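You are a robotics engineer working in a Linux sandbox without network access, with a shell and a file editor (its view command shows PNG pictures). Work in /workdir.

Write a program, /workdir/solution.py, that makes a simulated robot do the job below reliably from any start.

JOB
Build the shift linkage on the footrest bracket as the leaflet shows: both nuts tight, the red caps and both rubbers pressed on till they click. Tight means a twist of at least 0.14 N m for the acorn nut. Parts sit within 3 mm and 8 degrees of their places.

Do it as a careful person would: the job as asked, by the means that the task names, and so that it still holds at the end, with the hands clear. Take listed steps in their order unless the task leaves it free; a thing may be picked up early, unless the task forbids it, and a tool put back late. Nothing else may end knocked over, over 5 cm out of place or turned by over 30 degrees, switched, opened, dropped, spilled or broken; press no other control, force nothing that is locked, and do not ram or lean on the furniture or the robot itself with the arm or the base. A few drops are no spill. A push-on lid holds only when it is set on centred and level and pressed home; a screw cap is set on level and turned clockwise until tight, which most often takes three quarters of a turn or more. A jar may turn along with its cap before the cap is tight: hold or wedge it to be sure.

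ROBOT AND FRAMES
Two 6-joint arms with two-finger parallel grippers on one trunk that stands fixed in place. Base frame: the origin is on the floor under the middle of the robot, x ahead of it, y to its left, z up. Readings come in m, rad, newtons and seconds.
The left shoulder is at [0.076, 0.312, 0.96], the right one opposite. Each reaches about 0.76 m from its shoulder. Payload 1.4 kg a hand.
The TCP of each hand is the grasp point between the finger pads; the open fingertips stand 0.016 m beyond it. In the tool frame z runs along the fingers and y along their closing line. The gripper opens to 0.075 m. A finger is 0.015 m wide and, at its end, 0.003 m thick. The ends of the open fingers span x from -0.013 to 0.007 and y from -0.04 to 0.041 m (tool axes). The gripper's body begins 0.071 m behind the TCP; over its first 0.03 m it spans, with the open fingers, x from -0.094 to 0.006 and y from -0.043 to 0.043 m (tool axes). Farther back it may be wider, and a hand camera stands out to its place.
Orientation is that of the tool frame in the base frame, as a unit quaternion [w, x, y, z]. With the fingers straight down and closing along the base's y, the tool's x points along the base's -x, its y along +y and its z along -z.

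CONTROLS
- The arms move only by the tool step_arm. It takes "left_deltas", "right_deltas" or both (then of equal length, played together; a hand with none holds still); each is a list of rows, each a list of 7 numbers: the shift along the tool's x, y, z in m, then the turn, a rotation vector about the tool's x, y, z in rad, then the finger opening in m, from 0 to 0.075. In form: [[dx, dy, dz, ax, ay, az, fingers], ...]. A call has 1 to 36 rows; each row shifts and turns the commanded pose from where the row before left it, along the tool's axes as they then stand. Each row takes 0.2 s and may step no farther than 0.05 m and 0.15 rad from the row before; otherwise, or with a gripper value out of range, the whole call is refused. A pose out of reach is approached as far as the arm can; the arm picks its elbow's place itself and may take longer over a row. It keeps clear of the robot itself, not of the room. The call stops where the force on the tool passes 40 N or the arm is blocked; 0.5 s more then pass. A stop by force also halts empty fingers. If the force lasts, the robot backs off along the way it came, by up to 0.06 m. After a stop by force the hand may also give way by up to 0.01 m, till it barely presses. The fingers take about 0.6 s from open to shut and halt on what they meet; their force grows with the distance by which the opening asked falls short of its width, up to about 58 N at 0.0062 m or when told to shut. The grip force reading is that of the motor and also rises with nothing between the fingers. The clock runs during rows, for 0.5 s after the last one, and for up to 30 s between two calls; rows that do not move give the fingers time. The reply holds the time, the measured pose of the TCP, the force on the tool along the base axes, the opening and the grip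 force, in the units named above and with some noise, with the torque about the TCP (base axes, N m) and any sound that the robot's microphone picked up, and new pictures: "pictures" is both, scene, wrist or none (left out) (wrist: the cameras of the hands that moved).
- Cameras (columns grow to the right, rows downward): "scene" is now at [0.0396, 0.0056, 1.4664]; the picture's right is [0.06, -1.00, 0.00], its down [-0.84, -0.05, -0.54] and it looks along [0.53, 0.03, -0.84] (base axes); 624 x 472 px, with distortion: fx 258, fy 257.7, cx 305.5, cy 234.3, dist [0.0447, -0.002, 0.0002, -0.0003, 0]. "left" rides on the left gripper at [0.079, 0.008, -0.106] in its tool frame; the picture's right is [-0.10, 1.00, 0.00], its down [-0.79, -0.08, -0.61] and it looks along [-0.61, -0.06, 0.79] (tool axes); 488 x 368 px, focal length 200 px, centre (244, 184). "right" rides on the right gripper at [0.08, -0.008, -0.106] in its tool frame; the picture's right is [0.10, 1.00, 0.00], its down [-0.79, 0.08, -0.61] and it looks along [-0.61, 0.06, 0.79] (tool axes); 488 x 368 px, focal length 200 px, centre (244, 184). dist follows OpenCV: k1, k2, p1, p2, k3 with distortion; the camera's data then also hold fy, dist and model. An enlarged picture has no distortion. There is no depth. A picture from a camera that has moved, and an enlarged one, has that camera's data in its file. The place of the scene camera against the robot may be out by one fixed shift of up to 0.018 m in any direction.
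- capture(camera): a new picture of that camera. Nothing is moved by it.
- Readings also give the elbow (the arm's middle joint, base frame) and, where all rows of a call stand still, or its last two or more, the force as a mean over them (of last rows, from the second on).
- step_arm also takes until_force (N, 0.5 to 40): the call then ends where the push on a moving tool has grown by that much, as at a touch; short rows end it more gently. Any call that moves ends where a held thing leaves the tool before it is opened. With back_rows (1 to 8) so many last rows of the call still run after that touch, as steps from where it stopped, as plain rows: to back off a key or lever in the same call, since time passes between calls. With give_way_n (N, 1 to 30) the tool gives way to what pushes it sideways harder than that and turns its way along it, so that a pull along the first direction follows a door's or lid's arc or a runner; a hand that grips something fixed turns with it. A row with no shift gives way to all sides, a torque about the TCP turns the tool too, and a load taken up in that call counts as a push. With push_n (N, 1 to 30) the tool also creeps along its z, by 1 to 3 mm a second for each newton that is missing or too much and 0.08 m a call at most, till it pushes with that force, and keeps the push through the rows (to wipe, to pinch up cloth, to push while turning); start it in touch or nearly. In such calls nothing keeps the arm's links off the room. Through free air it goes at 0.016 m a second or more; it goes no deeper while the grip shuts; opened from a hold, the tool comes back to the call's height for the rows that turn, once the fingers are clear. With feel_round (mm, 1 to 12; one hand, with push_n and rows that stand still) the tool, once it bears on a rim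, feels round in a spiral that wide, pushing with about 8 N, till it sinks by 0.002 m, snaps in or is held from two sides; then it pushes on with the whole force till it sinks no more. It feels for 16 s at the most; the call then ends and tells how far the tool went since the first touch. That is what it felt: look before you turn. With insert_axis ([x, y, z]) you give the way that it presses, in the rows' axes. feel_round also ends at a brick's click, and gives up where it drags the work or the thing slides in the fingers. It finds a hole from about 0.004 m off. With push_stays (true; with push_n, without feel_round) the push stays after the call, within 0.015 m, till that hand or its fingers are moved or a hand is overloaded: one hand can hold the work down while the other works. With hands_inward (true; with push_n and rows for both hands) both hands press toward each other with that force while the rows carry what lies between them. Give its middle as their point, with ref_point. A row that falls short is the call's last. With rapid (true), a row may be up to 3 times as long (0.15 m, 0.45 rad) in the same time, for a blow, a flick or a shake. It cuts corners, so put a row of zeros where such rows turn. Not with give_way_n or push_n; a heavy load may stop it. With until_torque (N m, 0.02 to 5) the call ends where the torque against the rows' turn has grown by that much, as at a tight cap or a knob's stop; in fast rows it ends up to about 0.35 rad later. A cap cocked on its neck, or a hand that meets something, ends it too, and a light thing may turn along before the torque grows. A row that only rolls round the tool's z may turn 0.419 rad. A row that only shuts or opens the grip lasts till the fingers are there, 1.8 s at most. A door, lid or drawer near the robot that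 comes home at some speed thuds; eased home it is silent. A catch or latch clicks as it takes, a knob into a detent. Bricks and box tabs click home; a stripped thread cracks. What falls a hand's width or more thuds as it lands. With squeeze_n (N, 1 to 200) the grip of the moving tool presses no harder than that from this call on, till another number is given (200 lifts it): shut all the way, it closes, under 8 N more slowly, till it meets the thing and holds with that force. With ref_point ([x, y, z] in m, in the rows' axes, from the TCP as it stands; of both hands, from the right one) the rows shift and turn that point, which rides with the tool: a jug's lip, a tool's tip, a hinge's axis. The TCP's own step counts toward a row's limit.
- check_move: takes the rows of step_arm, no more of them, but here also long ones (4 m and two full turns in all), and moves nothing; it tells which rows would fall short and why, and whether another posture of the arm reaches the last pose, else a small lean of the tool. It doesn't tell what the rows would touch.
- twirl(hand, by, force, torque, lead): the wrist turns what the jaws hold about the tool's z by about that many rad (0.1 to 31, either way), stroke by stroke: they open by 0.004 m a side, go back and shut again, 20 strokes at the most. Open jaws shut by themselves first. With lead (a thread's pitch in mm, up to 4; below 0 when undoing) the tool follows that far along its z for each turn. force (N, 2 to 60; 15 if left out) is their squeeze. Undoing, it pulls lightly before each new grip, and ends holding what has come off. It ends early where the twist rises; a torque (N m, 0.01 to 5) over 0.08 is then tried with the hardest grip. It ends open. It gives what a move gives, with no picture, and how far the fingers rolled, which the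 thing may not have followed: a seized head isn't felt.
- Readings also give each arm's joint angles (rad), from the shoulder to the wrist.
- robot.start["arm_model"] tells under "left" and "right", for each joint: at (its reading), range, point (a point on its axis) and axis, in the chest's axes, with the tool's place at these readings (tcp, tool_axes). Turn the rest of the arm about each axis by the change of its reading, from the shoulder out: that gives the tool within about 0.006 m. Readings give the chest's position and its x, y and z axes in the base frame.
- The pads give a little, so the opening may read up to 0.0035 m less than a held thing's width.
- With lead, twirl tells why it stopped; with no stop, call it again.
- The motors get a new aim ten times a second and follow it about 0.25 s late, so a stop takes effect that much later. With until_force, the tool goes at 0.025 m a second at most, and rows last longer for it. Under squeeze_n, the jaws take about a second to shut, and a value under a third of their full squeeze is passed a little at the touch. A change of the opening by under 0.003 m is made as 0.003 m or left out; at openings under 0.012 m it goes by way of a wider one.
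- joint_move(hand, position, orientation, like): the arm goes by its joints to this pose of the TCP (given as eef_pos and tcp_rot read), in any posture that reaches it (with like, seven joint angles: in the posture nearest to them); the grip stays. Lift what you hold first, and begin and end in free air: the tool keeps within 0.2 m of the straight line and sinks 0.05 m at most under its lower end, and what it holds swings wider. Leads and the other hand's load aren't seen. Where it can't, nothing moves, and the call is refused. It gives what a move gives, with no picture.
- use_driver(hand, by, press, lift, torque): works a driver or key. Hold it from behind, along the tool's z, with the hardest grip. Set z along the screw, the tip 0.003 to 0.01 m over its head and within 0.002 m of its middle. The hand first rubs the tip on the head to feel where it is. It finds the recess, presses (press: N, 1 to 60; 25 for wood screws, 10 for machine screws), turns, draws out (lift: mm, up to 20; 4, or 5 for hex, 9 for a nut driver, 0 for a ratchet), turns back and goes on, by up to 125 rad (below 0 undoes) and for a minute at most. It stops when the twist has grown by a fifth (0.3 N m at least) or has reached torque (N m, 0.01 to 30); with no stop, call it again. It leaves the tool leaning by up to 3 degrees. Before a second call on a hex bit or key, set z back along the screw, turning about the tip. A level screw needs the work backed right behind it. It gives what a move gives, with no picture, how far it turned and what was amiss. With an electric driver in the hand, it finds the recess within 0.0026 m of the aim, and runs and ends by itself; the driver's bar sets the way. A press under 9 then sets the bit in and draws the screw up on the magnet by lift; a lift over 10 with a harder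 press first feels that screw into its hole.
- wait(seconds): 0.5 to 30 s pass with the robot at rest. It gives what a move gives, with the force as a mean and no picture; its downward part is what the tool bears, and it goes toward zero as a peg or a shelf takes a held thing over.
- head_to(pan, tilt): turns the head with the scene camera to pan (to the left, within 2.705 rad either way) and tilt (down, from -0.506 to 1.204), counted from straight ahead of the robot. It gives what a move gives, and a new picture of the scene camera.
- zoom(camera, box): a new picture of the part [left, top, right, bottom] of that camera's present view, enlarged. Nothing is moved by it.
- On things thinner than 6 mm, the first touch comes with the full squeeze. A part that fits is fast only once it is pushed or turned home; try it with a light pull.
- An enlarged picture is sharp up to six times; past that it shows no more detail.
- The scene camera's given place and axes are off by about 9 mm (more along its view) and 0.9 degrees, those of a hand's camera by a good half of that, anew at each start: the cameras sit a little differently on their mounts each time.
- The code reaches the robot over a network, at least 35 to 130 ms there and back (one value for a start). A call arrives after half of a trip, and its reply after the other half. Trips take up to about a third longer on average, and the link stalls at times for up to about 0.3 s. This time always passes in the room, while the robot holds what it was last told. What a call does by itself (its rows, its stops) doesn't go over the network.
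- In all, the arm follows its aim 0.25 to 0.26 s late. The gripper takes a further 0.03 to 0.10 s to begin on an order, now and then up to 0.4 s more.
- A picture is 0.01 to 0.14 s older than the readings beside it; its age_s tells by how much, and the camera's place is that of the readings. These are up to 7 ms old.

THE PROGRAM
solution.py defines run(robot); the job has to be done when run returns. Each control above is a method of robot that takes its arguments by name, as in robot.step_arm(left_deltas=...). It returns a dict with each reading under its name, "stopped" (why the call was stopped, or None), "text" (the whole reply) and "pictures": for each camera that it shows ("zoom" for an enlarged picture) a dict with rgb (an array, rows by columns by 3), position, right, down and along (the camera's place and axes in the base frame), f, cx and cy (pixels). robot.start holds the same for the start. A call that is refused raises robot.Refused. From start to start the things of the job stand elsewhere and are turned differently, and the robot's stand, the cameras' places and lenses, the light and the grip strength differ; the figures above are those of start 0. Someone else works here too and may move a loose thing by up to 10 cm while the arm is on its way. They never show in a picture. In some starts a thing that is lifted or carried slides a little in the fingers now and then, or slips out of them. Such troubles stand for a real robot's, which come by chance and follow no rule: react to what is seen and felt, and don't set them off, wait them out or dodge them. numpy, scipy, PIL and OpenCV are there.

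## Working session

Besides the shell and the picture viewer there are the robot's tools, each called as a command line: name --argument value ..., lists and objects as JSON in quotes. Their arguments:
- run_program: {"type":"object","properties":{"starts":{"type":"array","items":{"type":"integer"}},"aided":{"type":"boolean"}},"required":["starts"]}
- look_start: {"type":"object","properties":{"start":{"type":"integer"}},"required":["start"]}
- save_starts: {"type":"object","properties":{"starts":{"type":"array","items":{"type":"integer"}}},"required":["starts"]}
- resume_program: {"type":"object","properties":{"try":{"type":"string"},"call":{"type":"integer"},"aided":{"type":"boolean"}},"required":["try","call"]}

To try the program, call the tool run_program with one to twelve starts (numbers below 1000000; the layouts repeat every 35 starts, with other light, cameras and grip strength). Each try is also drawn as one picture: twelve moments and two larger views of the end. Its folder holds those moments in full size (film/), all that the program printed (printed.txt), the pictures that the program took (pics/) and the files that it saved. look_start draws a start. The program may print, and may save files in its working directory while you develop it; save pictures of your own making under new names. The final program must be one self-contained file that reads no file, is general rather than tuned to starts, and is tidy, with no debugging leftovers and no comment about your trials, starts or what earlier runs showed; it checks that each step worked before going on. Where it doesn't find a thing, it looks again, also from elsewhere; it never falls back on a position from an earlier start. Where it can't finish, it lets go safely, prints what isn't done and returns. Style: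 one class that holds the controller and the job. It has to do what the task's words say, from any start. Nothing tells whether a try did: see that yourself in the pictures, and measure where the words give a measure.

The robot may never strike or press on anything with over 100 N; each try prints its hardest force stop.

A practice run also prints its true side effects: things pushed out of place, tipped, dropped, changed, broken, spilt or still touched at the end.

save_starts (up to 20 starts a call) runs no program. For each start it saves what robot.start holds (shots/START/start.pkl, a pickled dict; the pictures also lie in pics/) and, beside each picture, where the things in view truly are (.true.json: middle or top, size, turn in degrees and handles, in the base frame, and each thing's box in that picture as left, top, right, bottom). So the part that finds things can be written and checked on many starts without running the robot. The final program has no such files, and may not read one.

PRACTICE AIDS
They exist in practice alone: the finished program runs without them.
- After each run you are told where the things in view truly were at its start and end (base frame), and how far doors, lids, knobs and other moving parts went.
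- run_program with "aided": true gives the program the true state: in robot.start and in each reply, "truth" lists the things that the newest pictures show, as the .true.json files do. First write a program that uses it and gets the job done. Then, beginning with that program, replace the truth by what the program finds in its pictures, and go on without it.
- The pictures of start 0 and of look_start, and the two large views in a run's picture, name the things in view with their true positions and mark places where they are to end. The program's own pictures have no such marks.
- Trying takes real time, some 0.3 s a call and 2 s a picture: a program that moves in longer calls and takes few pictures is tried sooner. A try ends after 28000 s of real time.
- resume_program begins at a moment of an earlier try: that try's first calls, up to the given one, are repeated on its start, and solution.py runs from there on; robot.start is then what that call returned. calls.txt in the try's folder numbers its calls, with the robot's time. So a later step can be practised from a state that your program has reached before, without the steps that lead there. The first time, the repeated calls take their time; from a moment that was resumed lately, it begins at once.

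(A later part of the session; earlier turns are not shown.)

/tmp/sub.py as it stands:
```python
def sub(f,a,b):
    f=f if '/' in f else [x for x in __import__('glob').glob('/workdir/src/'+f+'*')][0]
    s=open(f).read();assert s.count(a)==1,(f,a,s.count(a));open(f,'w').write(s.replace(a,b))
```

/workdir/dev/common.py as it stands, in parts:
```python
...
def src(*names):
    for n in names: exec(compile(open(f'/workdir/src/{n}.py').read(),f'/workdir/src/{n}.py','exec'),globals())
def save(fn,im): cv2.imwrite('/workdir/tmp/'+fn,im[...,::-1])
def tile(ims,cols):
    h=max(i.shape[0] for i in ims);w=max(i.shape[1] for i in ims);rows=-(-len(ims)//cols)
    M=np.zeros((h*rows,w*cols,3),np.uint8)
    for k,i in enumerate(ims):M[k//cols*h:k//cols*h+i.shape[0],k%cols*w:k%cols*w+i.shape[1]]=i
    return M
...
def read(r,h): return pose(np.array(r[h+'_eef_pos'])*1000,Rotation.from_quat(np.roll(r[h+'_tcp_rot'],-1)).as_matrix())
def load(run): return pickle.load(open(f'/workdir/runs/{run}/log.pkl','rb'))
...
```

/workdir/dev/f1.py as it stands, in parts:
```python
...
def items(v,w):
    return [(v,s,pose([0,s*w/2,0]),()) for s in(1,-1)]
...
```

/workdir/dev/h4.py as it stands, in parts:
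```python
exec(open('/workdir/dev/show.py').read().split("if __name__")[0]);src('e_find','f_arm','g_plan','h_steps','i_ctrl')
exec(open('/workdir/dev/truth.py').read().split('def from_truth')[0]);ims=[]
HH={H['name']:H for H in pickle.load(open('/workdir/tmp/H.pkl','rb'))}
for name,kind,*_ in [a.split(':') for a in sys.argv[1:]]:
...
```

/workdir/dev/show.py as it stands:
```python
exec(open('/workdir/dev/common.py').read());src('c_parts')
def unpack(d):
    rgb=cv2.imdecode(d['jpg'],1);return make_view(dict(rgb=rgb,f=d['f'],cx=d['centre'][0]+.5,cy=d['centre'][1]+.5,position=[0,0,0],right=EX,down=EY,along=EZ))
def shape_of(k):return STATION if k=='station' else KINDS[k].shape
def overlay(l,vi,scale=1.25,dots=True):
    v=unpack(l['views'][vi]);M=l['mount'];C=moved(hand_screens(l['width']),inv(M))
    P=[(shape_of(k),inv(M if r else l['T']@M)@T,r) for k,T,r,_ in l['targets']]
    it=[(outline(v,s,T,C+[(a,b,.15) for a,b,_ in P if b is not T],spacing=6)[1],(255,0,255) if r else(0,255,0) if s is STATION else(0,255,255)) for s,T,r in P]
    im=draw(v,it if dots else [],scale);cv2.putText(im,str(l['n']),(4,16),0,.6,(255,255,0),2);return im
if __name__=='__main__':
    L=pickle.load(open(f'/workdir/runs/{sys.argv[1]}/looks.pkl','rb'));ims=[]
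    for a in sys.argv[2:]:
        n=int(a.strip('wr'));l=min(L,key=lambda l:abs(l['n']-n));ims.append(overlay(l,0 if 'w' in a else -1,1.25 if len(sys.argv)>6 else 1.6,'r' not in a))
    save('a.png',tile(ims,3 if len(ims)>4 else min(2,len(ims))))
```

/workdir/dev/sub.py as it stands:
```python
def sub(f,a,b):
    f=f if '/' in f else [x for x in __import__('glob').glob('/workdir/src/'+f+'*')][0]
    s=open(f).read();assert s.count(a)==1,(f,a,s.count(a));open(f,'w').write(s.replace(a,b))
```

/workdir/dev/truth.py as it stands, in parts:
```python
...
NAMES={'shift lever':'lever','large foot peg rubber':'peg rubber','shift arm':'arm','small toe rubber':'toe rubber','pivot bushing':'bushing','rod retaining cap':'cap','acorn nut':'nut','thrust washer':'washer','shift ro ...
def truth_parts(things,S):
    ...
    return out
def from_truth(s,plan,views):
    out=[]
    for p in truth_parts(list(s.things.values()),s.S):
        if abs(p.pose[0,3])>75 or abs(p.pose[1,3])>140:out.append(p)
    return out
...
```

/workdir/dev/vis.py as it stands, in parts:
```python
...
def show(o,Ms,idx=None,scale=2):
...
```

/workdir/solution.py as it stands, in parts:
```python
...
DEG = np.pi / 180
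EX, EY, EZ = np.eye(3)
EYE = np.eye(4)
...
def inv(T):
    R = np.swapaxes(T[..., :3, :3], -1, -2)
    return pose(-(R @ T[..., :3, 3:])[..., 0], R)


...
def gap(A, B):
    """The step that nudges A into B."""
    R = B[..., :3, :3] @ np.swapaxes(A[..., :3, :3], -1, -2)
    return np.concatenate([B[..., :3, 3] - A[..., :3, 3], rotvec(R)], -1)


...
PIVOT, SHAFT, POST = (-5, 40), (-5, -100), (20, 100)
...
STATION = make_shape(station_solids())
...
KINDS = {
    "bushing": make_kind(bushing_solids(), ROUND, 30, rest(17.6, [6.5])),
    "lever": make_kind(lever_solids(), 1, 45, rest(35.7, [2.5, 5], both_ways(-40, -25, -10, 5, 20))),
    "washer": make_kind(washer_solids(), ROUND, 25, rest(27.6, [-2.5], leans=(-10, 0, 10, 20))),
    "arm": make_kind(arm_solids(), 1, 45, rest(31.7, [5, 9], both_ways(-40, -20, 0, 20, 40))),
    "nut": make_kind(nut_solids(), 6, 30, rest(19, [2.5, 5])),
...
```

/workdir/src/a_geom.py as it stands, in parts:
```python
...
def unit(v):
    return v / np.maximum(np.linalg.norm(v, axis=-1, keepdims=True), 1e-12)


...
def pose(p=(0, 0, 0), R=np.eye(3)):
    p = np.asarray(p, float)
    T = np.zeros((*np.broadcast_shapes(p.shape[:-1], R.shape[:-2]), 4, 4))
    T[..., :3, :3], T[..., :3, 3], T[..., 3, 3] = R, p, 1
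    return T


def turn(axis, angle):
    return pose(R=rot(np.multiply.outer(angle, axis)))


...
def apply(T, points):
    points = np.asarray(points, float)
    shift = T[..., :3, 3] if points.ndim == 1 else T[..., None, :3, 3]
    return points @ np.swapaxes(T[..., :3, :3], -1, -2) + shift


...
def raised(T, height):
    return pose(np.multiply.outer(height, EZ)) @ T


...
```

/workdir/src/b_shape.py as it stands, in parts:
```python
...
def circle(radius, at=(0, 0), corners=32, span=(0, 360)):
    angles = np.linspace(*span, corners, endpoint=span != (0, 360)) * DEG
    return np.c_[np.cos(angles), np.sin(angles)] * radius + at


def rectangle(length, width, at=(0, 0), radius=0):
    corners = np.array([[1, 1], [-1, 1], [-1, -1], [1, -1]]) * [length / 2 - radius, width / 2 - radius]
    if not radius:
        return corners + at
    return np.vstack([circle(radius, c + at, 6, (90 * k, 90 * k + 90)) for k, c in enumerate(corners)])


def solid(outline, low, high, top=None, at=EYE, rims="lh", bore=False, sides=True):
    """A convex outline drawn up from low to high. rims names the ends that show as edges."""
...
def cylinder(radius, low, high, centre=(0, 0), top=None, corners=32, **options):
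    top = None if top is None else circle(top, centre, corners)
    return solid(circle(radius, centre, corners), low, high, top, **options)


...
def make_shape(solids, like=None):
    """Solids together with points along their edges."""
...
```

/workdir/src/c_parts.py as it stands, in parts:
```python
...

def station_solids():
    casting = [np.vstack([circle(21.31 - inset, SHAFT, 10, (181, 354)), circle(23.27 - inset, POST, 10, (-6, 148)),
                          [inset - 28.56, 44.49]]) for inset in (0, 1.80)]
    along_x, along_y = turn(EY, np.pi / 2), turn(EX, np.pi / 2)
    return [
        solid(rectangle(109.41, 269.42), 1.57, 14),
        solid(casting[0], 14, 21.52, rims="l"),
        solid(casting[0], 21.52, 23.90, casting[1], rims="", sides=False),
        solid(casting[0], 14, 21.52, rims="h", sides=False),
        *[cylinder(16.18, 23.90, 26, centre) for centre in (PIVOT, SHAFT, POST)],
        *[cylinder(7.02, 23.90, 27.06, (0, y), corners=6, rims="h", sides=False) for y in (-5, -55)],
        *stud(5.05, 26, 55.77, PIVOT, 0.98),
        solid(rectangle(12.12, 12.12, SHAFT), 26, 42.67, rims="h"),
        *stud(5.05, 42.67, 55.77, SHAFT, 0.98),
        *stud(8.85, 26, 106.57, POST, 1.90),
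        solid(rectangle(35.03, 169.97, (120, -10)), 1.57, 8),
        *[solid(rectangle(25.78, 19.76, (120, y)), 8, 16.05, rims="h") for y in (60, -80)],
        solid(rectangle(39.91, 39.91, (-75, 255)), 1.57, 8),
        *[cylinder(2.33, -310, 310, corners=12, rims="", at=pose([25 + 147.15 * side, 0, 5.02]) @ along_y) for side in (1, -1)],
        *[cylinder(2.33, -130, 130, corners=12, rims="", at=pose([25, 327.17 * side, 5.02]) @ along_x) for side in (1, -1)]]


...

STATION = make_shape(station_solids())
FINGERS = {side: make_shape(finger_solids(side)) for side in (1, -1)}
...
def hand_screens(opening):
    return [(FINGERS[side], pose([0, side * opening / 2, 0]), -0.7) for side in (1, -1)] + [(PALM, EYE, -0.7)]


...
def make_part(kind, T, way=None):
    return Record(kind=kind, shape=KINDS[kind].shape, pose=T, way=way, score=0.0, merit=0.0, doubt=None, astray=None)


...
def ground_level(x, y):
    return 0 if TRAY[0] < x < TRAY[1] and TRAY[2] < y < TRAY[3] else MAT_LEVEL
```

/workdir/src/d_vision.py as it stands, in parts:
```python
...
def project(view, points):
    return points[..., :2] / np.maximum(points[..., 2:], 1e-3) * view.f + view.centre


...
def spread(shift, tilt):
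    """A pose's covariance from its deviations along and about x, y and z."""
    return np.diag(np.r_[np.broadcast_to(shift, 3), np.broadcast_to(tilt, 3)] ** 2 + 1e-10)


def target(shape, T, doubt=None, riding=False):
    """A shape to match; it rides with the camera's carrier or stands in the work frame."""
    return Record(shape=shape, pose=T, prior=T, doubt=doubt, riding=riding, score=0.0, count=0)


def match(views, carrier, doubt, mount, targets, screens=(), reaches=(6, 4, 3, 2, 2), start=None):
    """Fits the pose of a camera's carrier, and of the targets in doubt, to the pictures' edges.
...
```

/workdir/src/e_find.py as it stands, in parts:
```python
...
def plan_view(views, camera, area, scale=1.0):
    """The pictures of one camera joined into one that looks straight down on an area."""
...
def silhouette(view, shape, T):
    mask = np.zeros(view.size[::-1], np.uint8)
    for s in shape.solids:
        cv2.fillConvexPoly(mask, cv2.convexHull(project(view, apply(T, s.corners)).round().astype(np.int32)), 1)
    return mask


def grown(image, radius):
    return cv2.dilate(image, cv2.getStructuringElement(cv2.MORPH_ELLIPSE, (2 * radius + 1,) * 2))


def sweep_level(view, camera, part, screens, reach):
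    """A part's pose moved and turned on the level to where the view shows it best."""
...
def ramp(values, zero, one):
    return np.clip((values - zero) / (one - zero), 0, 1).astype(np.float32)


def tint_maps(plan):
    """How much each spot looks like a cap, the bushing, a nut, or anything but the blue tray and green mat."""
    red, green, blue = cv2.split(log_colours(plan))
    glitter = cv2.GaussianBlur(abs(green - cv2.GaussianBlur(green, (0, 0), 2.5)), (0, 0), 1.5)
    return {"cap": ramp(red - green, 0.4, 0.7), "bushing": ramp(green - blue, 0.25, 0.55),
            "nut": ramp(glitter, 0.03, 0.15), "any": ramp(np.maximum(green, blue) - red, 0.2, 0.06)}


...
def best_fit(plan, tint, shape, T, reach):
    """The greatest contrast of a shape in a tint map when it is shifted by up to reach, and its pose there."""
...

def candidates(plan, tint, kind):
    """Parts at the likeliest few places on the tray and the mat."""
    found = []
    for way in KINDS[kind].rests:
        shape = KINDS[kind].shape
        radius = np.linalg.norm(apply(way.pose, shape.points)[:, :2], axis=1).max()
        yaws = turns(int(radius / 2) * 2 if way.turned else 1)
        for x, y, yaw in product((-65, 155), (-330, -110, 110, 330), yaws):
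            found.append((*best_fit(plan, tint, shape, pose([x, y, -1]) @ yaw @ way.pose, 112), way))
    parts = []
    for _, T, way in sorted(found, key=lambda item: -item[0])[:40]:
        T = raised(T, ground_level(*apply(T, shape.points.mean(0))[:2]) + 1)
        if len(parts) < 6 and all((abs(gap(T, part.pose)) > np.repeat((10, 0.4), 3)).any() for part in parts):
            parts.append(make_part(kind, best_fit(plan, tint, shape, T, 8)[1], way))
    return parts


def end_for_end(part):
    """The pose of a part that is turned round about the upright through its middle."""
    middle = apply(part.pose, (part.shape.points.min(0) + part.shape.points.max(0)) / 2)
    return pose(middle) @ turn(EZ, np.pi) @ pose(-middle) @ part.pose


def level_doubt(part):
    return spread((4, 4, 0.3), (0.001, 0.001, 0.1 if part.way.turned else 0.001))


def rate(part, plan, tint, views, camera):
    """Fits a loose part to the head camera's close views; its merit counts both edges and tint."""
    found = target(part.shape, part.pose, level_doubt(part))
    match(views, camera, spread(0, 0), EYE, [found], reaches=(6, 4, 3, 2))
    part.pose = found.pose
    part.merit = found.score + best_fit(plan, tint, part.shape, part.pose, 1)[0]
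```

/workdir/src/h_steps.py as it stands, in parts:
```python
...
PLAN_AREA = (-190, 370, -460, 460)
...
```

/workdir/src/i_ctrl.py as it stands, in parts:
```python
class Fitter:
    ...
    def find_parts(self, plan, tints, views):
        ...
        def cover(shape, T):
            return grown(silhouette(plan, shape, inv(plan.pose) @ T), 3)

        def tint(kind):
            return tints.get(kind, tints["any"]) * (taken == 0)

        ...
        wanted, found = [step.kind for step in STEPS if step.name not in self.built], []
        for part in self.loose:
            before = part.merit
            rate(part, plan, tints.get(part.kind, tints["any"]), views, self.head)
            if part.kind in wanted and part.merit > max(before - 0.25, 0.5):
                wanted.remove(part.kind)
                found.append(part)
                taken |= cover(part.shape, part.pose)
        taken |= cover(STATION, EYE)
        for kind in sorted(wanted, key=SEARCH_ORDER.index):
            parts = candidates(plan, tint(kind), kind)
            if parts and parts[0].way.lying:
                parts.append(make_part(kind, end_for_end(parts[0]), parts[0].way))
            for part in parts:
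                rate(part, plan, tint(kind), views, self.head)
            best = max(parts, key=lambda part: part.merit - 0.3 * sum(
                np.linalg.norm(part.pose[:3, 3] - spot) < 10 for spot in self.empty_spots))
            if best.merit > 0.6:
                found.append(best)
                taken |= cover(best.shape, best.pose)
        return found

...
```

View /workdir/tmp/a.png

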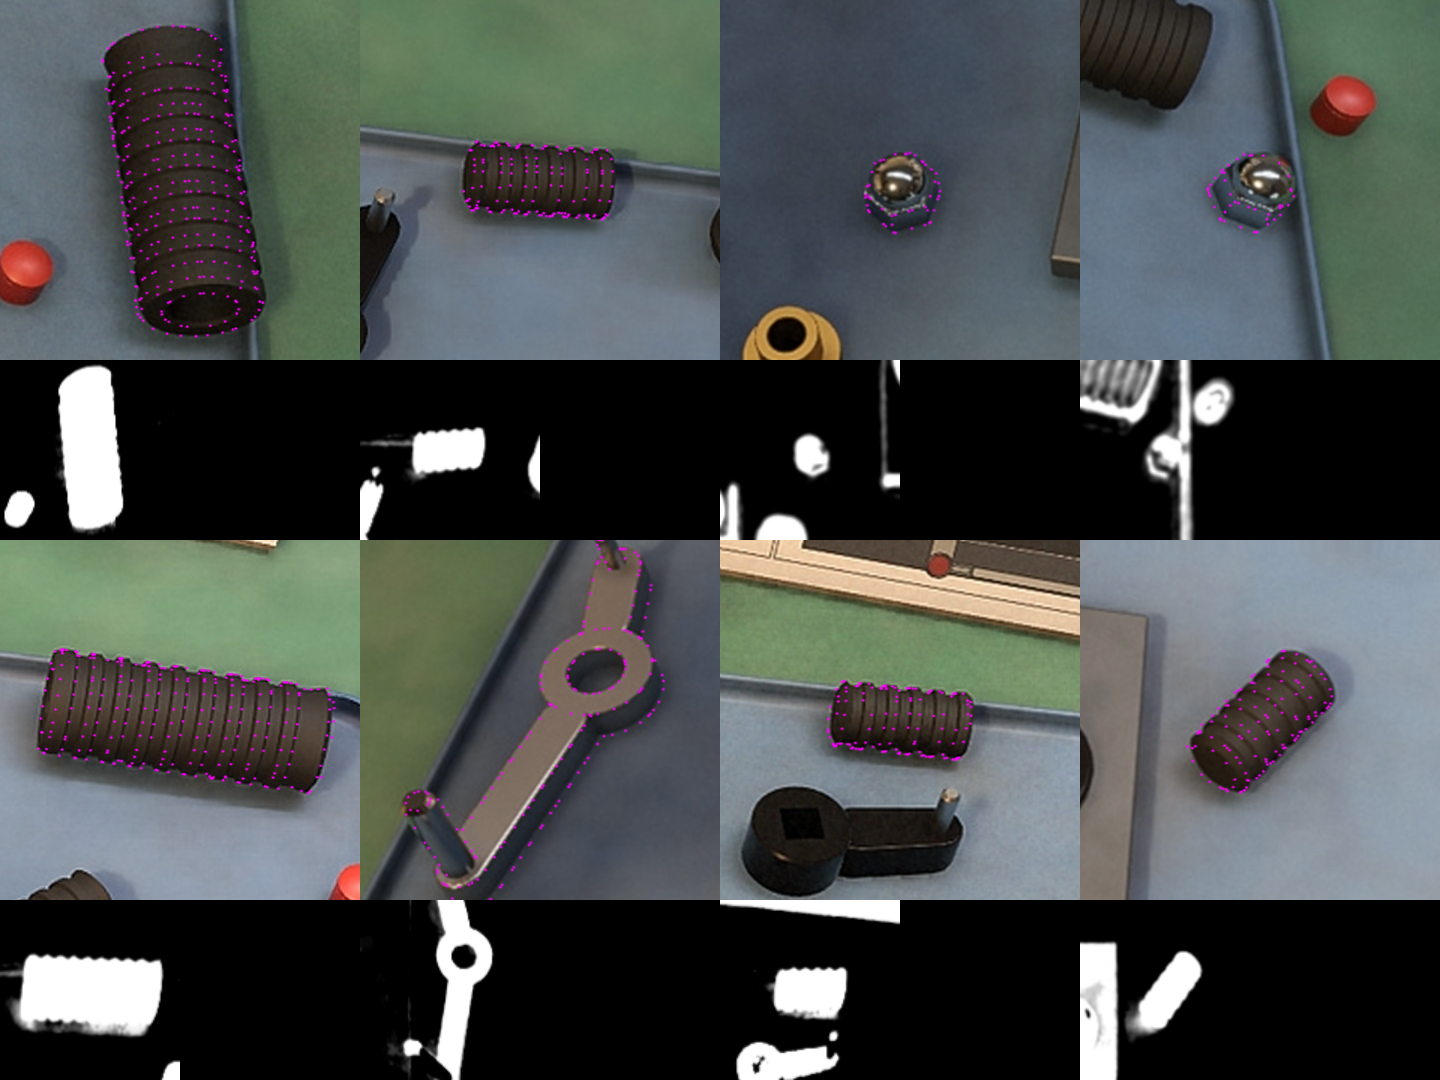

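```bash
cd /workdir; export OMP_NUM_THREADS=1; python3 - <<'E'
exec(open('dev/sub.py').read())
sub('c_','''def station_solids():
    casting = [np.vstack([circle(21.31 - inset, SHAFT, 10, (181, 354)), circle(23.27 - inset, POST, 10, (-6, 148)),
                          [inset - 28.56, 44.49]]) for inset in (0, 1.80)]
    along_x, along_y = turn(EY, np.pi / 2), turn(EX, np.pi / 2)
''','''def casting_outline(inset):
    return np.vstack([circle(21.31 - inset, SHAFT, 10, (181, 354)), circle(23.27 - inset, POST, 10, (-6, 148)),
                      [inset - 28.56, 44.49]])


def fixture_solids():
''')
sub('c_','''        solid(casting[0], 14, 21.52, rims="l"),
        solid(casting[0], 21.52, 23.90, casting[1], rims="", sides=False),
        solid(casting[0], 14, 21.52, rims="h", sides=False),
''','''        solid(casting_outline(0), 14, 21.52),
        solid(casting_outline(0), 21.52, 23.90, casting_outline(1.8), rims="", sides=False),
''')
sub('c_','''        solid(rectangle(39.91, 39.91, (-75, 255)), 1.57, 8),
        *[cylinder(2.33, -310, 310, corners=12, rims="", at=pose([25 + 147.15 * side, 0, 5.02]) @ along_y) for side in (1, -1)],
        *[cylinder(2.33, -130, 130, corners=12, rims="", at=pose([25, 327.17 * side, 5.02]) @ along_x) for side in (1, -1)]]
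''','''        solid(rectangle(39.91, 39.91, (-75, 255)), 1.57, 8)]


def rim_solids():
    return [cylinder(2.33, -half, half, corners=12, rims="",
                     at=pose([25, 0, 5.02]) @ turn(EZ, yaw * DEG) @ pose([out, 0, 0]) @ turn(EX, np.pi / 2))
            for out, half, yaws in ((147.15, 310, (0, 180)), (327.17, 130, (90, 270))) for yaw in yaws]
''')
sub('c_','STATION = make_shape(station_solids())','FIXTURES = make_shape(fixture_solids())\nSTATION = make_shape(fixture_solids() + rim_solids())')
sub('i_','taken |= cover(STATION, EYE)','taken |= cover(FIXTURES, EYE)')
sub('e_','''    return {"cap": ramp(red - green, 0.4, 0.7), "bushing": ramp(green - blue, 0.25, 0.55),
            "nut": ramp(glitter, 0.03, 0.15), "any": ramp(np.maximum(green, blue) - red, 0.2, 0.06)}''',
'''    strange = ramp(np.maximum(green, blue) - red, 0.2, 0.06)
    return {"cap": ramp(red - green, 0.4, 0.7), "bushing": ramp(green - blue, 0.25, 0.55),
            "nut": ramp(glitter, 0.03, 0.15) * grown(cv2.blur(strange, (3, 3)), 5), "any": strange}''')
E
python3 dev/fp.py 0 > tmp/o0 & python3 dev/fp.py 1 > tmp/o1; wait; cat tmp/o0 tmp/o1
cat > dev/h5.py <<'E'
exec(open('/workdir/dev/show.py').read().split("if __name__")[0]);src('e_find')
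for run in sys.argv[1:]:
  for l in pickle.load(open(glob.glob(f'/workdir/runs/{run}*/looks.pkl')[0],'rb')):
    k,T,r,sc=l['targets'][-1]
    if l['loose'] and 'rubber' in k and abs(T[2,2])<.5:
        V=[unpack(v) for v in l['views']];p=make_part(k,T,KINDS[k].rests[0]);o=[]
        for P in (T,end_for_end(p)):
            t=target(p.shape,P,level_doubt(p));match(V,l['T'],spread(0,0),l['mount'],[t],hand_screens(l['width']),(4,3,2,2));o.append((round(t.score,3),t.count))
        print(run,l['n'],k,o,apply(inv(T)@l['T']@l['mount'],[0,0,0]))
E
python3 dev/h5.py 039 040
```

```text
_start1 11 5s rod 0.87 was 1.08 cap 1.84 cap 1.80 bus 1.75 lev 1.58 peg 1.50 arm 1.39 toe 1.71 nut 1.54 nut 1.41
_start3 11 5s rod 0.86 was 1.03 cap 1.85 cap 1.76 bus 1.82 lev 1.52 peg 1.63 arm 1.34 toe 1.34(2mm 180) nut 1.35 nut 1.07(3mm 2)
start13 11 4s rod 0.85 was 0.92 cap 1.86 cap 1.82 bus 1.71 lev 1.49 peg 1.54 arm 1.46 toe 1.68 nut 1.57 nut 1.16(2mm -12)
start15 11 5s rod 0.82 was 1.05 cap 1.89 cap 1.83 bus 1.78 lev 1.60 peg 1.63 arm 1.41 toe 1.46 nut 1.54 nut 1.14(8mm 29)
_start5 11 5s rod 0.95 was 1.15 cap 1.86 cap 1.86 bus 1.63 lev 1.52 peg 1.39(1mm 179) arm 1.43 toe 1.30 nut 1.51 nut 1.43
_start8 11 5s rod 0.93 was 1.10 cap 1.84 cap 1.83 bus 1.82 lev 1.58 peg 1.58 arm 1.57 toe 1.54 nut 1.58 nut 1.45
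_start1 11 1s toe 1.67
_start2 11 5s rod 1.06 was 1.18 cap 1.84 cap 1.77 bus 1.86 lev 1.57 peg 1.65 arm 1.55 toe 1.60 nut 1.48 nut 1.31
start11 11 5s rod 0.92 was 1.15 cap 1.78 cap 1.76 bus 1.83 lev 0.95(9mm 1) peg 1.57 arm 1.47 toe 1.54(1mm 180) nut 1.48 nut 1.38
start14 11 5s rod 1.06 was 1.14 cap 1.83 cap 1.78 bus 1.61 lev 1.58 peg 1.62 arm 1.50 toe 1.63 nut 1.52 nut 1.45
start17 11 5s rod 0.99 was 1.06 cap 1.85 cap 1.84 bus 1.88 lev 1.61 peg 1.58 arm 1.43 toe 1.66 nut 1.44 nut 1.50(1mm 7)
_start6 11 5s rod 1.01 was 1.11 cap 1.81 cap 1.69 bus 1.87 lev 1.56 peg 1.74 arm 1.54 toe 1.58 nut 1.47 nut 1.44
_start1 11 2s rod 0.87 cap 1.84 cap 1.80 peg 1.34(1mm 179) toe 1.71
039 1216 peg rubber [(np.float32(0.589), 1107), (np.float32(0.593), 1027)] [-156.64   -9.41   -9.35]
039 1219 peg rubber [(np.float32(0.604), 1111), (np.float32(0.586), 1049)] [-140.49  -10.35   -5.22]
039 1232 peg rubber [(np.float32(0.584), 1097), (np.float32(0.564), 1012)] [-158.4   -10.33  -10.26]
039 1235 peg rubber [(np.float32(0.604), 1106), (np.float32(0.602), 1033)] [-141.61  -10.21   -6.54]
039 1248 peg rubber [(np.float32(0.589), 1084), (np.float32(0.593), 1021)] [-159.97  -10.94  -10.43]
039 1251 peg rubber [(np.float32(0.618), 1121), (np.float32(0.6), 1069)] [-139.79   -9.96   -4.77]
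039 1254 peg rubber [(np.float32(0.34), 1090), (np.float32(0.405), 987)] [-122.17  -10.15   -9.31]
039 1259 peg rubber [(np.float32(0.332), 1095), (np.float32(0.369), 1018)] [-119.85   -9.87   -3.49]
040 1216 peg rubber [(np.float32(0.594), 1105), (np.float32(0.596), 1034)] [-157.3   -10.52   -8.29]
040 1219 peg rubber [(np.float32(0.602), 1112), (np.float32(0.6), 1058)] [-142.28  -10.26   -4.82]
040 1222 peg rubber [(np.float32(0.595), 1119), (np.float32(0.605), 1038)] [-121.34  -10.25   -4.24]
040 1225 peg rubber [(np.float32(0.608), 1090), (np.float32(0.607), 1020)] [-120.51  -10.88   -4.58]
040 1228 peg rubber [(np.float32(0.585), 1086), (np.float32(0.606), 993)] [-110.47  -10.34   -5.94]
040 1231 peg rubber [(np.float32(0.514), 1068), (np.float32(0.505), 962)] [-110.63   -9.26   -5.79]
040 1352 toe rubber [(np.float32(0.849), 528), (np.float32(0.262), 533)] [-107.66 -120.25   31.07]
040 1355 toe rubber [(np.float32(0.841), 548), (np.float32(0.289), 561)] [ -89.68 -118.52   30.82]
040 1358 toe rubber [(np.float32(0.768), 583), (np.float32(0.251), 583)] [ -68.22 -118.04   30.72]
040 1361 toe rubber [(np.float32(0.763), 582), (np.float32(0.248), 582)] [ -65.37 -118.65   31.29]
040 1365 toe rubber [(np.float32(0.728), 566), (np.float32(0.236), 578)] [ -58.91 -118.95   31.92]
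040 1368 toe rubber [(np.float32(0.76), 498), (np.float32(0.422), 501)] [ -59.88 -123.     33.46]
040 1410 toe rubber [(np.float32(0.762), 490), (np.float32(0.351), 486)] [-176.04   -7.98   -1.26]
040 1413 toe rubber [(np.float32(0.718), 545), (np.float32(0.31), 534)] [-159.19  -10.17   -8.08]
040 1416 toe rubber [(np.float32(0.347), 602), (np.float32(0.24), 612)] [-139.08   -9.51   -7.67]
040 1419 toe rubber [(np.float32(0.674), 621), (np.float32(0.259), 609)] [-138.85  -10.45   -7.97]
040 1423 toe rubber [(np.float32(0.697), 635), (np.float32(0.26), 626)] [-130.66  -10.43   -7.63]
040 1426 toe rubber [(np.float32(0.71), 637), (np.float32(0.281), 628)] [-130.38  -11.02   -6.58]
040 1429 toe rubber [(np.float32(0.607), 517), (np.float32(0.235), 523)] [-129.95  -10.71   -6.29]
```

```bash
cd /workdir; export OMP_NUM_THREADS=1; cat > dev/h6.py <<'E'
exec(open('/workdir/dev/show.py').read().split("if __name__")[0]);src('e_find','f_arm','g_plan','h_steps','i_ctrl')
exec(open('/workdir/dev/truth.py').read().split('def from_truth')[0]);ims=[];R=[]
for H in pickle.load(open('/workdir/tmp/H.pkl','rb'))[:11]:
    V=[unpack(v) for v in H['views']]
    for p in truth_parts(H['things'],H['S']):
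        if 'rubber' not in p.kind or not p.way.lying:continue
        t=target(p.shape,p.pose,level_doubt(p));match(V[1:],H['head'],spread(0,0),EYE,[t],reaches=(6,4,3,2));p.pose=t.pose
        eye=H['head'][:3,3]
        T,op=max([(p.pose,1),(end_for_end(p),0)],key=lambda a:-unit(apply(inv(a[0]),eye))[2]);fac=-unit(apply(inv(T),eye))[2]
        b={'p':10.4,'t':6.4}[p.kind[0]];C=inv(H['head'])@T;v=min(V[1:],key=lambda v:np.linalg.norm(project(v,C[:3,3])-v.size/2))
        pr=[]
        for r in (0,.4,.7,.85,1.15,1.3):
            u=project(v,apply(C,np.c_[circle(b*r),np.zeros(32)])).astype(np.float32);pr.append(cv2.remap(v.tones,u[None],None,cv2.INTER_LINEAR).mean())
        im=cv2.getRectSubPix(v.rgb,(80,80),tuple(map(float,project(v,C[:3,3]))));im=cv2.resize(np.clip(im*2.,0,255).astype(np.uint8),None,fx=2.5,fy=2.5);cv2.putText(im,f'{op} {fac:.2f}',(3,15),0,.5,(255,255,0));R.append((op,fac,p.kind,np.array(pr),im))
R.sort(key=lambda r:r[:2])
for r in R:print(r[0],f'{r[1]:.2f}',r[2],r[3].round())
save('a.png',tile([r[4] for r in R],7))
E
python3 dev/h6.py
```

```text
0 0.03 peg rubber [ 92.  95.  98.  99. 104. 106.]
0 0.11 peg rubber [ 97.  96.  98.  99. 104. 108.]
0 0.16 toe rubber [100. 101. 102. 103. 109. 117.]
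0 0.20 toe rubber [ 97.  96.  97.  98. 105. 112.]
0 0.30 peg rubber [ 88.  89.  89.  88.  90. 100.]
0 0.47 toe rubber [ 95.  93.  93.  93. 100. 110.]
0 0.48 toe rubber [ 85.  84.  83.  83.  89. 100.]
0 0.58 peg rubber [95. 94. 94. 94. 93. 97.]
0 0.58 toe rubber [88. 88. 87. 87. 90. 98.]
1 0.01 toe rubber [129. 124. 124. 123. 122. 122.]
1 0.07 peg rubber [109. 112. 112. 113. 121. 126.]
1 0.32 peg rubber [85. 82. 77. 75. 75. 75.]
1 0.36 peg rubber [95. 91. 84. 82. 81. 81.]
1 0.42 toe rubber [100.  99.  99.  99.  99. 100.]
1 0.42 toe rubber [81. 80. 79. 81. 81. 83.]
1 0.45 peg rubber [87. 83. 80. 80. 80. 79.]
1 0.46 peg rubber [84. 84. 82. 83. 83. 82.]
1 0.53 toe rubber [91. 89. 88. 89. 89. 90.]
1 0.53 peg rubber [78. 77. 74. 75. 77. 76.]
1 0.58 toe rubber [68. 66. 70. 75. 78. 79.]
```

View /workdir/tmp/a.png

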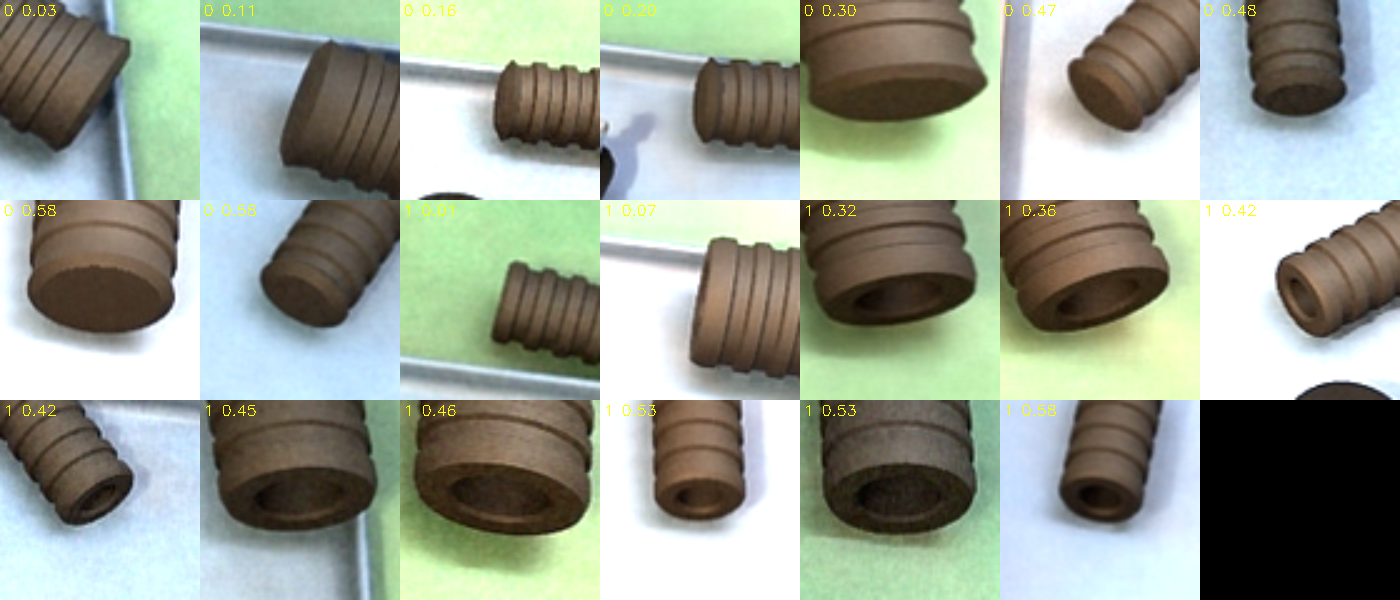

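```bash
cd /workdir; export OMP_NUM_THREADS=1; cat > dev/h7.py <<'E'
exec(open('/workdir/dev/show.py').read().split("if __name__")[0]);src('e_find','f_arm','g_plan','h_steps','i_ctrl')
exec(open('/workdir/dev/truth.py').read().split('def from_truth')[0]);R=[]
for H in pickle.load(open('/workdir/tmp/H.pkl','rb'))[:11]:
    V=[unpack(v) for v in H['views']]
    for p in truth_parts(H['things'],H['S']):
        if 'rubber' not in p.kind or not p.way.lying:continue
        best=[]
        for P in (p.pose,end_for_end(p)):
            o=[]
            for dz in (-3,-1.5,0,1.5,3):
                t=target(p.shape,P@pose([0,0,dz]),level_doubt(p));match(V[1:],H['head'],spread(0,0),EYE,[t],reaches=(4,3,2));o.append((t.score,t.pose))
            best.append(max(o,key=lambda a:a[0]))
        eye=H['head'][:3,3]
        T,op=max([(best[0][1],1),(best[1][1],0)],key=lambda a:-unit(apply(inv(a[0]),eye))[2]);fac=-unit(apply(inv(T),eye))[2]
        b={'p':10.4,'t':6.4}[p.kind[0]];C=inv(H['head'])@T;v=min(V[1:],key=lambda v:np.linalg.norm(project(v,C[:3,3])-v.size/2))
        u=project(v,apply(C,np.c_[np.vstack([circle(b*r) for r in(.3,.5,.7,.85)]),np.zeros(128)])).astype(np.float32);x=cv2.remap(v.tones,u[None],None,cv2.INTER_LINEAR).mean(2)
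        R.append((op,round(fac,2),p.kind,round(float(best[0][0]),2),round(float(best[1][0]),2),round(float(x.std()),1),H['name']))
for r in sorted(R):print(*r)
E
python3 dev/h7.py
```

```text
0 0.02 peg rubber 0.85 0.78 6.3 007_start6
0 0.11 peg rubber 0.75 0.7 3.3 007_start15
0 0.16 toe rubber 0.81 0.7 18.2 007_start17
0 0.2 toe rubber 0.78 0.66 21.7 007_start13
0 0.3 peg rubber 0.7 0.56 1.1 006_start3
0 0.48 toe rubber 0.65 0.52 3.7 006_start3
0 0.48 toe rubber 0.69 0.61 3.1 007_start5
0 0.57 peg rubber 0.67 0.5 3.0 007_start14
0 0.58 toe rubber 0.57 0.48 1.6 007_start15
1 0.01 toe rubber 0.83 0.68 5.6 006_start1
1 0.07 peg rubber 0.85 0.78 6.7 006_start2
1 0.32 peg rubber 0.63 0.57 8.9 007_start11
1 0.36 peg rubber 0.65 0.57 8.7 007_start8
1 0.42 toe rubber 0.66 0.55 10.7 006_start2
1 0.42 toe rubber 0.66 0.57 10.0 007_start6
1 0.45 peg rubber 0.55 0.47 7.9 006_start1
1 0.46 peg rubber 0.61 0.44 7.9 007_start17
1 0.53 peg rubber 0.56 0.5 7.8 007_start5
1 0.53 toe rubber 0.62 0.57 9.7 007_start8
1 0.58 toe rubber 0.64 0.68 10.0 007_start11
```

```bash
cd /workdir; export OMP_NUM_THREADS=1; cat > dev/h8.py <<'E'
exec(open('/workdir/dev/show.py').read().split("if __name__")[0]);src('e_find','f_arm','g_plan','h_steps','i_ctrl')
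exec(open('/workdir/dev/truth.py').read().split('def from_truth')[0]);ims=[]
HH={H['name']:H for H in pickle.load(open('/workdir/tmp/H.pkl','rb'))}
for name,kind,*_ in [a.split(':') for a in sys.argv[1:]]:
    H=[h for n,h in HH.items() if n.endswith('start'+name)][0];V=[unpack(v) for v in H['views']];plan=plan_view(V,H['head'],PLAN_AREA);tints=tint_maps(plan)
    ts=[t for t in H['things'] if t['name'] in NAMES and NAMES[t['name']].startswith(kind)];t=ts[int(_[0]) if _ else 0]
    p=truth_parts([t],H['S'])[0];T0=p.pose;tint=tints.get(p.kind,tints['any'])*(grown(silhouette(plan,FIXTURES,inv(plan.pose)),3)==0)
    print(name,kind,best_fit(plan,tint,p.shape,p.pose,0)[0]);rate(p,plan,tint,V[1:],H['head']);print(' truth',p.merit,gap(T0,p.pose)/np.repeat((1,DEG),3))
    for c in candidates(plan,tint,p.kind):
        g=gap(T0,c.pose)/np.repeat((1,DEG),3);f=best_fit(plan,tint,c.shape,c.pose,0)[0];rate(c,plan,tint,V[1:],H['head']);print('  ',g[[0,1,2,5]],round(f,2),'->',(gap(T0,c.pose)/np.repeat((1,DEG),3))[[0,1,2,5]],round(c.merit,2))
    u=project(plan,apply(inv(plan.pose)@p.pose,p.shape.points.mean(0)));im=np.dstack([tint,tints['any'],silhouette(plan,p.shape,inv(plan.pose)@T0)])
    ims.append(cv2.resize(cv2.getRectSubPix((im*255).astype(np.uint8),(170,170),tuple(map(float,u))),None,fx=2,fy=2))
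save('a.png',tile(ims,4))
E
python3 dev/h8.py 11:lever 15:nut:1 13:nut:1 3:nut:1
```

```text
11 lever 0.5658437609672546
 truth 1.5054623 [-0.01  0.27  0.16 -0.   -0.04 -0.47]
   [ 3.98  4.57  0.   -1.73] 0.64 -> [ 5.95  6.85  0.1  -0.67] 0.95
   [ -74.86 -734.84   -4.   -177.64] 0.69 -> [ -74.3  -734.66   -4.   -178.23] 0.8
   [ -57.23 -733.85   -4.    178.27] 0.68 -> [ -55.44 -734.11   -4.02  178.26] 0.8
   [-231.71  112.4    -4.     92.36] 0.56 -> [-232.5   113.45   -4.     93.11] 0.64
   [-231.71 -662.3    -4.     92.36] 0.55 -> [-230.97 -663.     -4.     92.64] 0.62
   [-231.71 -247.74   -4.     92.36] 0.51 -> [-231.76 -246.98   -4.     93.3 ] 0.55
15 nut 0.3843093812465668
 truth 1.2690225 [ 0.97 -1.32 -0.   -0.   -0.   -0.79]
   [-121.48  498.8     0.     -1.  ] 0.79 -> [-121.97  498.41    0.01  -16.58] 1.54
   [-121.48  498.8     0.    179.  ] 0.79 -> [-121.97  498.41    0.01  163.42] 1.54
   [ 38.5  -32.72  -4.    -1.  ] 0.82 -> [ 37.3  -31.32  -4.01  -4.42] 1.06
   [ 38.5  -32.72  -4.   179.  ] 0.82 -> [ 37.23 -31.3   -4.01 175.13] 1.05
   [ 38.5  -32.72  -4.    35.  ] 0.82 -> [ 36.96 -31.94  -4.01  37.73] 1.02
   [  38.5   -32.72   -4.   -145.  ] 0.82 -> [  36.97  -31.94   -4.01 -142.22] 1.03
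13 nut 0.6633914113044739
 truth 1.3938688 [ 0.04  0.41 -0.01 -0.    0.    0.23]
   [ 66.77  81.     4.   134.  ] 0.75 -> [ 65.43  80.94   4.   133.15] 1.03
   [ 66.77  81.     4.   -46.  ] 0.75 -> [ 65.46  81.05   4.   -47.23] 1.05
   [  66.77   81.      4.   -118.  ] 0.76 -> [  65.62   81.75    4.   -114.2 ] 1.05
   [66.77 81.    4.   62.  ] 0.76 -> [65.62 81.75  4.   65.8 ] 1.05
   [ 66.77  81.     4.   170.  ] 0.75 -> [ 65.94  81.66   3.99 170.91] 1.01
   [ 66.77  81.     4.   -10.  ] 0.75 -> [65.94 81.66  3.99 -9.09] 1.01
3 nut 0.45117637515068054
 truth 1.3760324 [ 0.6  -1.26  0.    0.   -0.   -0.52]
   [ -57.34   41.94    0.   -126.  ] 0.79 -> [ -59.23   41.9    -0.   -118.13] 1.07
   [-57.34  41.94   0.    54.  ] 0.79 -> [-59.23  41.9   -0.    61.87] 1.07
   [ -57.34   41.94    0.   -162.  ] 0.79 -> [ -58.93   42.44   -0.01 -162.34] 1.05
   [-57.34  41.94   0.    18.  ] 0.79 -> [-58.93  42.44  -0.01  17.66] 1.05
   [-57.34  41.94   0.   126.  ] 0.79 -> [-59.06  42.25  -0.01 133.66] 1.04
   [-57.34  41.94   0.   -54.  ] 0.79 -> [-59.06  42.25  -0.01 -46.34] 1.04
```

View /workdir/tmp/a.png

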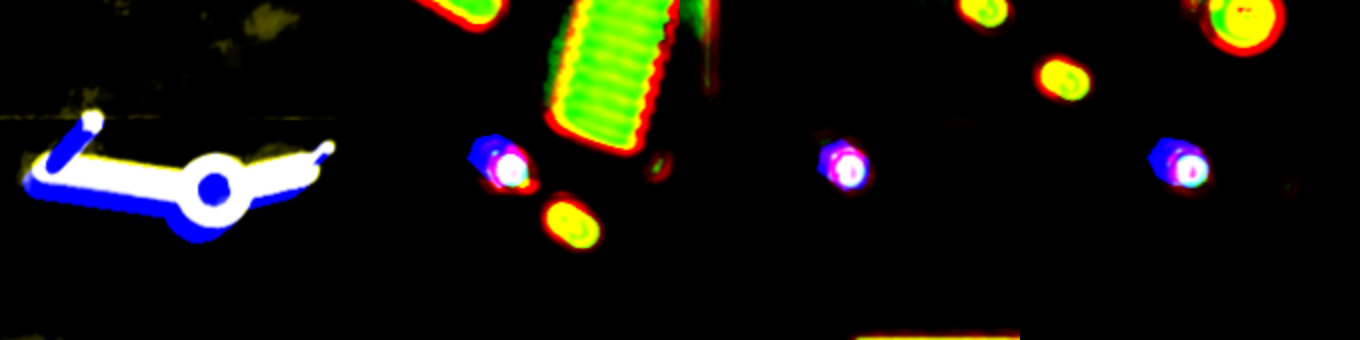

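```bash
cd /workdir; export OMP_NUM_THREADS=1; python3 - <<'E'
exec(open('dev/sub.py').read())
s=open('src/e_find.py').read()
i=s.index('def candidates(');
s=s[:i]+'''def candidates(plan, tint, kind):
    """Parts at the likeliest few places on the tray and the mat."""
    shape, found = KINDS[kind].shape, []
    for way in KINDS[kind].rests:
        radius = np.linalg.norm(apply(way.pose, shape.points)[:, :2], axis=1).max()
        span = np.pi if way.lying else 2 * np.pi / KINDS[kind].symmetry
        for x, y, yaw in product((-65, 155), (-330, -110, 110, 330), np.arange(0, span, min(6 / radius, 0.35))):
            found.append((*best_fit(plan, tint, shape, pose([x, y, -1]) @ turn(EZ, yaw) @ way.pose, 112), way))
    parts, counts = [], {}
    for contrast, T, way in sorted(found, key=lambda item: -item[0]):
        spot = apply(T, shape.points.mean(0))
        near = sum(np.linalg.norm(apply(part.pose, shape.points.mean(0)) - spot) < 25 for part in parts)
        if len(parts) < 9 and near < 3 and contrast > 0.2:
            T = raised(T, ground_level(*spot[:2]) + 1)
            parts.append(make_part(kind, best_fit(plan, tint, shape, T, 8)[1], way))
    return parts


def end_for_end(part):
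    """The pose of a part that is turned round about the upright through its middle."""
    middle = apply(part.pose, (part.shape.points.min(0) + part.shape.points.max(0)) / 2)
    return pose(middle) @ turn(EZ, np.pi) @ pose(-middle) @ part.pose


def level_doubt(part):
    return spread((4, 4, 0.3), (0.001, 0.001, 0.1 if part.way.turned else 0.001))


def hollowness(view, shape, T):
    """Above zero if the end at a part's origin is shaded like a hole, below if it is even; zero if it faces away."""
    if unit(inv(T)[:3, 3])[2] > -0.28:
        return 0
    bore = np.linalg.norm(shape.points[:, :2], axis=1).min()
    spots = np.vstack([np.c_[circle(share * bore), np.zeros(32)] for share in (0.3, 0.5, 0.7, 0.85)])
    tones = cv2.remap(view.tones, project(view, apply(T, spots)).astype(np.float32)[None], None, cv2.INTER_LINEAR)
    return np.clip((tones.mean(2).std() - 5.7) / 15, -0.15, 0.15)


def rate(part, plan, tint, views, camera):
    """Fits a loose part to the head camera's close views; its merit counts both edges and tint."""
    spot = apply(inv(camera) @ part.pose, part.shape.points.mean(0))
    view = min(views, key=lambda view: np.linalg.norm(project(view, spot) - view.size / 2))
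    guesses = [part.pose, *sweep_level(view, camera, part, (), 9)]
    if part.way.lying:
        guesses = [T @ pose(shift * EZ) for T in (part.pose, end_for_end(part)) for shift in (-4, -2, 0, 2, 4)]
    tries = [target(part.shape, guess, level_doubt(part)) for guess in guesses]
    for attempt in tries:
        match(views, camera, spread(0, 0), EYE, [attempt], reaches=(6, 4, 3, 2))
    ends = [max(half, key=lambda t: t.score) for half in ([tries[:5], tries[5:]] if part.way.lying else [tries])]
    best = max(ends, key=lambda t: t.score + hollowness(view, part.shape, inv(camera) @ t.pose))
    part.pose = best.pose
    part.merit = best.score + best_fit(plan, tint, part.shape, part.pose, 2)[0]
'''
s=s.replace("parts, counts = [], {}","parts = []")
open('src/e_find.py','w').write(s)
sub('i_','''            if parts and parts[0].way.lying:
                parts.append(make_part(kind, end_for_end(parts[0]), parts[0].way))
''','')
sub('i_','''            best = max(parts, key=lambda part: part.merit - 0.3 * sum(
                np.linalg.norm(part.pose[:3, 3] - spot) < 10 for spot in self.empty_spots))
            if best.merit > 0.6:
''','''            best = max(parts, default=None, key=lambda part: part.merit - 0.3 * sum(
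                np.linalg.norm(part.pose[:3, 3] - spot) < 10 for spot in self.empty_spots))
            if best and best.merit > 0.8:
''')
E
python3 dev/fp.py 0 > tmp/o0 & python3 dev/fp.py 1 > tmp/o1; wait; cat tmp/o0 tmp/o1
```

```text
_start1 11 15s rod 0.93 was 1.15 cap 1.84 cap 1.80 bus 1.75 lev 1.58 peg 1.50 arm 1.40 toe 1.71 nut 1.54 nut 1.41
_start3 11 14s rod 0.92 was 1.09 cap 1.85 cap 1.76 bus 1.82 lev 1.52 peg 1.63 arm 1.41 toe 1.51 nut 1.39 nut 1.39
start13 11 13s rod 0.92 was 0.98 cap 1.86 cap 1.82 bus 1.71 lev 1.50 peg 1.54 arm 1.46 toe 1.69 nut 1.58 nut 1.45
start15 11 13s rod 0.88 was 1.11 cap 1.89 cap 1.83 bus 1.78 lev 1.60 peg 1.62 arm 1.41 toe 1.46 nut 1.56 nut 1.34
_start5 11 12s rod 1.01 was 1.21 cap 1.87 cap 1.86 bus 1.63 lev 1.52 peg 1.48 arm 1.44 toe 1.57 nut 1.54 nut 1.46
_start8 11 14s rod 0.97 was 1.17 cap 1.84 cap 1.83 bus 1.82 lev 1.59 peg 1.58 arm 1.57 toe 1.55 nut 1.58 nut 1.45
_start1 11 4s toe 1.68
_start2 11 15s rod 1.11 was 1.24 cap 1.84 cap 1.77 bus 1.86 lev 1.57 peg 1.67 arm 1.55 toe 1.60 nut 1.47 nut 1.38
start11 11 14s rod 0.97 was 1.20 cap 1.78 cap 1.76 bus 1.83 lev 1.52 peg 1.57 arm 1.49 toe 1.50 nut 1.49 nut 1.41
start14 11 13s rod 1.12 was 1.21 cap 1.83 cap 1.78 bus 1.61 lev 1.58 peg 1.62 arm 1.51 toe 1.63 nut 1.54 nut 1.52
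start17 11 14s rod 1.03 was 1.12 cap 1.85 cap 1.84 bus 1.88 lev 1.61 peg 1.58 arm 1.45 toe 1.73 nut 1.59 nut 1.47
_start6 11 14s rod 1.06 was 1.17 cap 1.81 cap 1.71 bus 1.87 lev 1.56 peg 1.75 arm 1.55 toe 1.60 nut 1.53 nut 1.52
_start1 11 8s rod 0.93 cap 1.84 cap 1.80 peg 1.51 toe 1.71
```

```bash
cd /workdir; export OMP_NUM_THREADS=1; cat dev/n2.py; ls shots | tr '\n' ' '
```

```text
exec(open('/workdir/dev/common.py').read());src('c_parts','e_find','f_arm','g_plan','h_steps')
class Dev:pass
exec(open('/workdir/dev/truth.py').read())
for n in range(int(sys.argv[1]),20,2):
    st=pickle.load(open(f'/workdir/shots/{n}/start.pkl','rb'));th=json.load(open(glob.glob(f'/workdir/shots/{n}/pics/*scene.true.json')[0]))['things']
    S=station_of({'truth':th});arms=[make_arm(h,make_chain(st['arm_model'][h],np.array(st['chest position']))) for h in HANDS]
    for a in arms:a.base=pose(-S)
    parts=truth_parts(th,S);t0=time.time()
    clutter=np.full(MAP_SIZE[::-1],MAT_LEVEL,np.int16);clutter[:]=np.clip((np.arange(720)-260-230)*1.75,-4,270)
    built={};out=[]
    for step in STEPS:
      seat=(built[step.on].pose if step.on else EYE)@step.seat;o=step.kind[:3]+':'
      for _ in range(3):
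        mine=[p for p in parts if p.kind==step.kind]
        if not mine:o+='??';break
        part=min(mine,key=lambda p:np.linalg.norm(p.pose[:2,3]-seat[:2,3]))
        maps=height_maps([(STATION,EYE)]+[(p.shape,p.pose) for p in parts+list(built.values()) if p is not part],clutter)
        try:pl=plan_step(arms,maps,part,step,seat);pl.part=part
        except RuntimeError:o+='--';break
        a=pl.arm;lean=np.arctan2(-pl.place[2,0],-pl.place[2,2])/DEG;o+=f'{a.hand[0]}{pl.cost:.1f}/{lean:.0f}'
        try:
            a.q=a.parked;a.held=None;a.opening=pl.opening;route(a,maps,raised(pl.pick,45));o+='.'
            a.q=joints_for(a,raised(pl.pick,20));a.held=make_part(step.kind,inv(pl.place)@pl.goal);a.opening=pl.width
            route(a,height_maps([(STATION,EYE)]+[(p.shape,p.pose) for p in parts+list(built.values()) if p is not pl.part],clutter),raised(pl.place,step.rise if pl.way is None else 30));o+='.'
            a.q=joints_for(a,pl.place);a.held=None;route(a,maps,true_pose(a,a.parked))
        except RuntimeError:o+='NOWAY'
        if pl.way is None:parts=[x for x in parts if x is not pl.part];break
        pl.part.pose,pl.part.way=pl.goal,pl.way
      built[step.name]=make_part(step.kind,seat);out.append(o.replace('..',''))
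    print(n,S[:2],' '.join(out),round(time.time()-t0,1),flush=True)
0 1 10 11 12 13 14 15 16 17 18 19 2 3 4 5 6 7 8 9 
```

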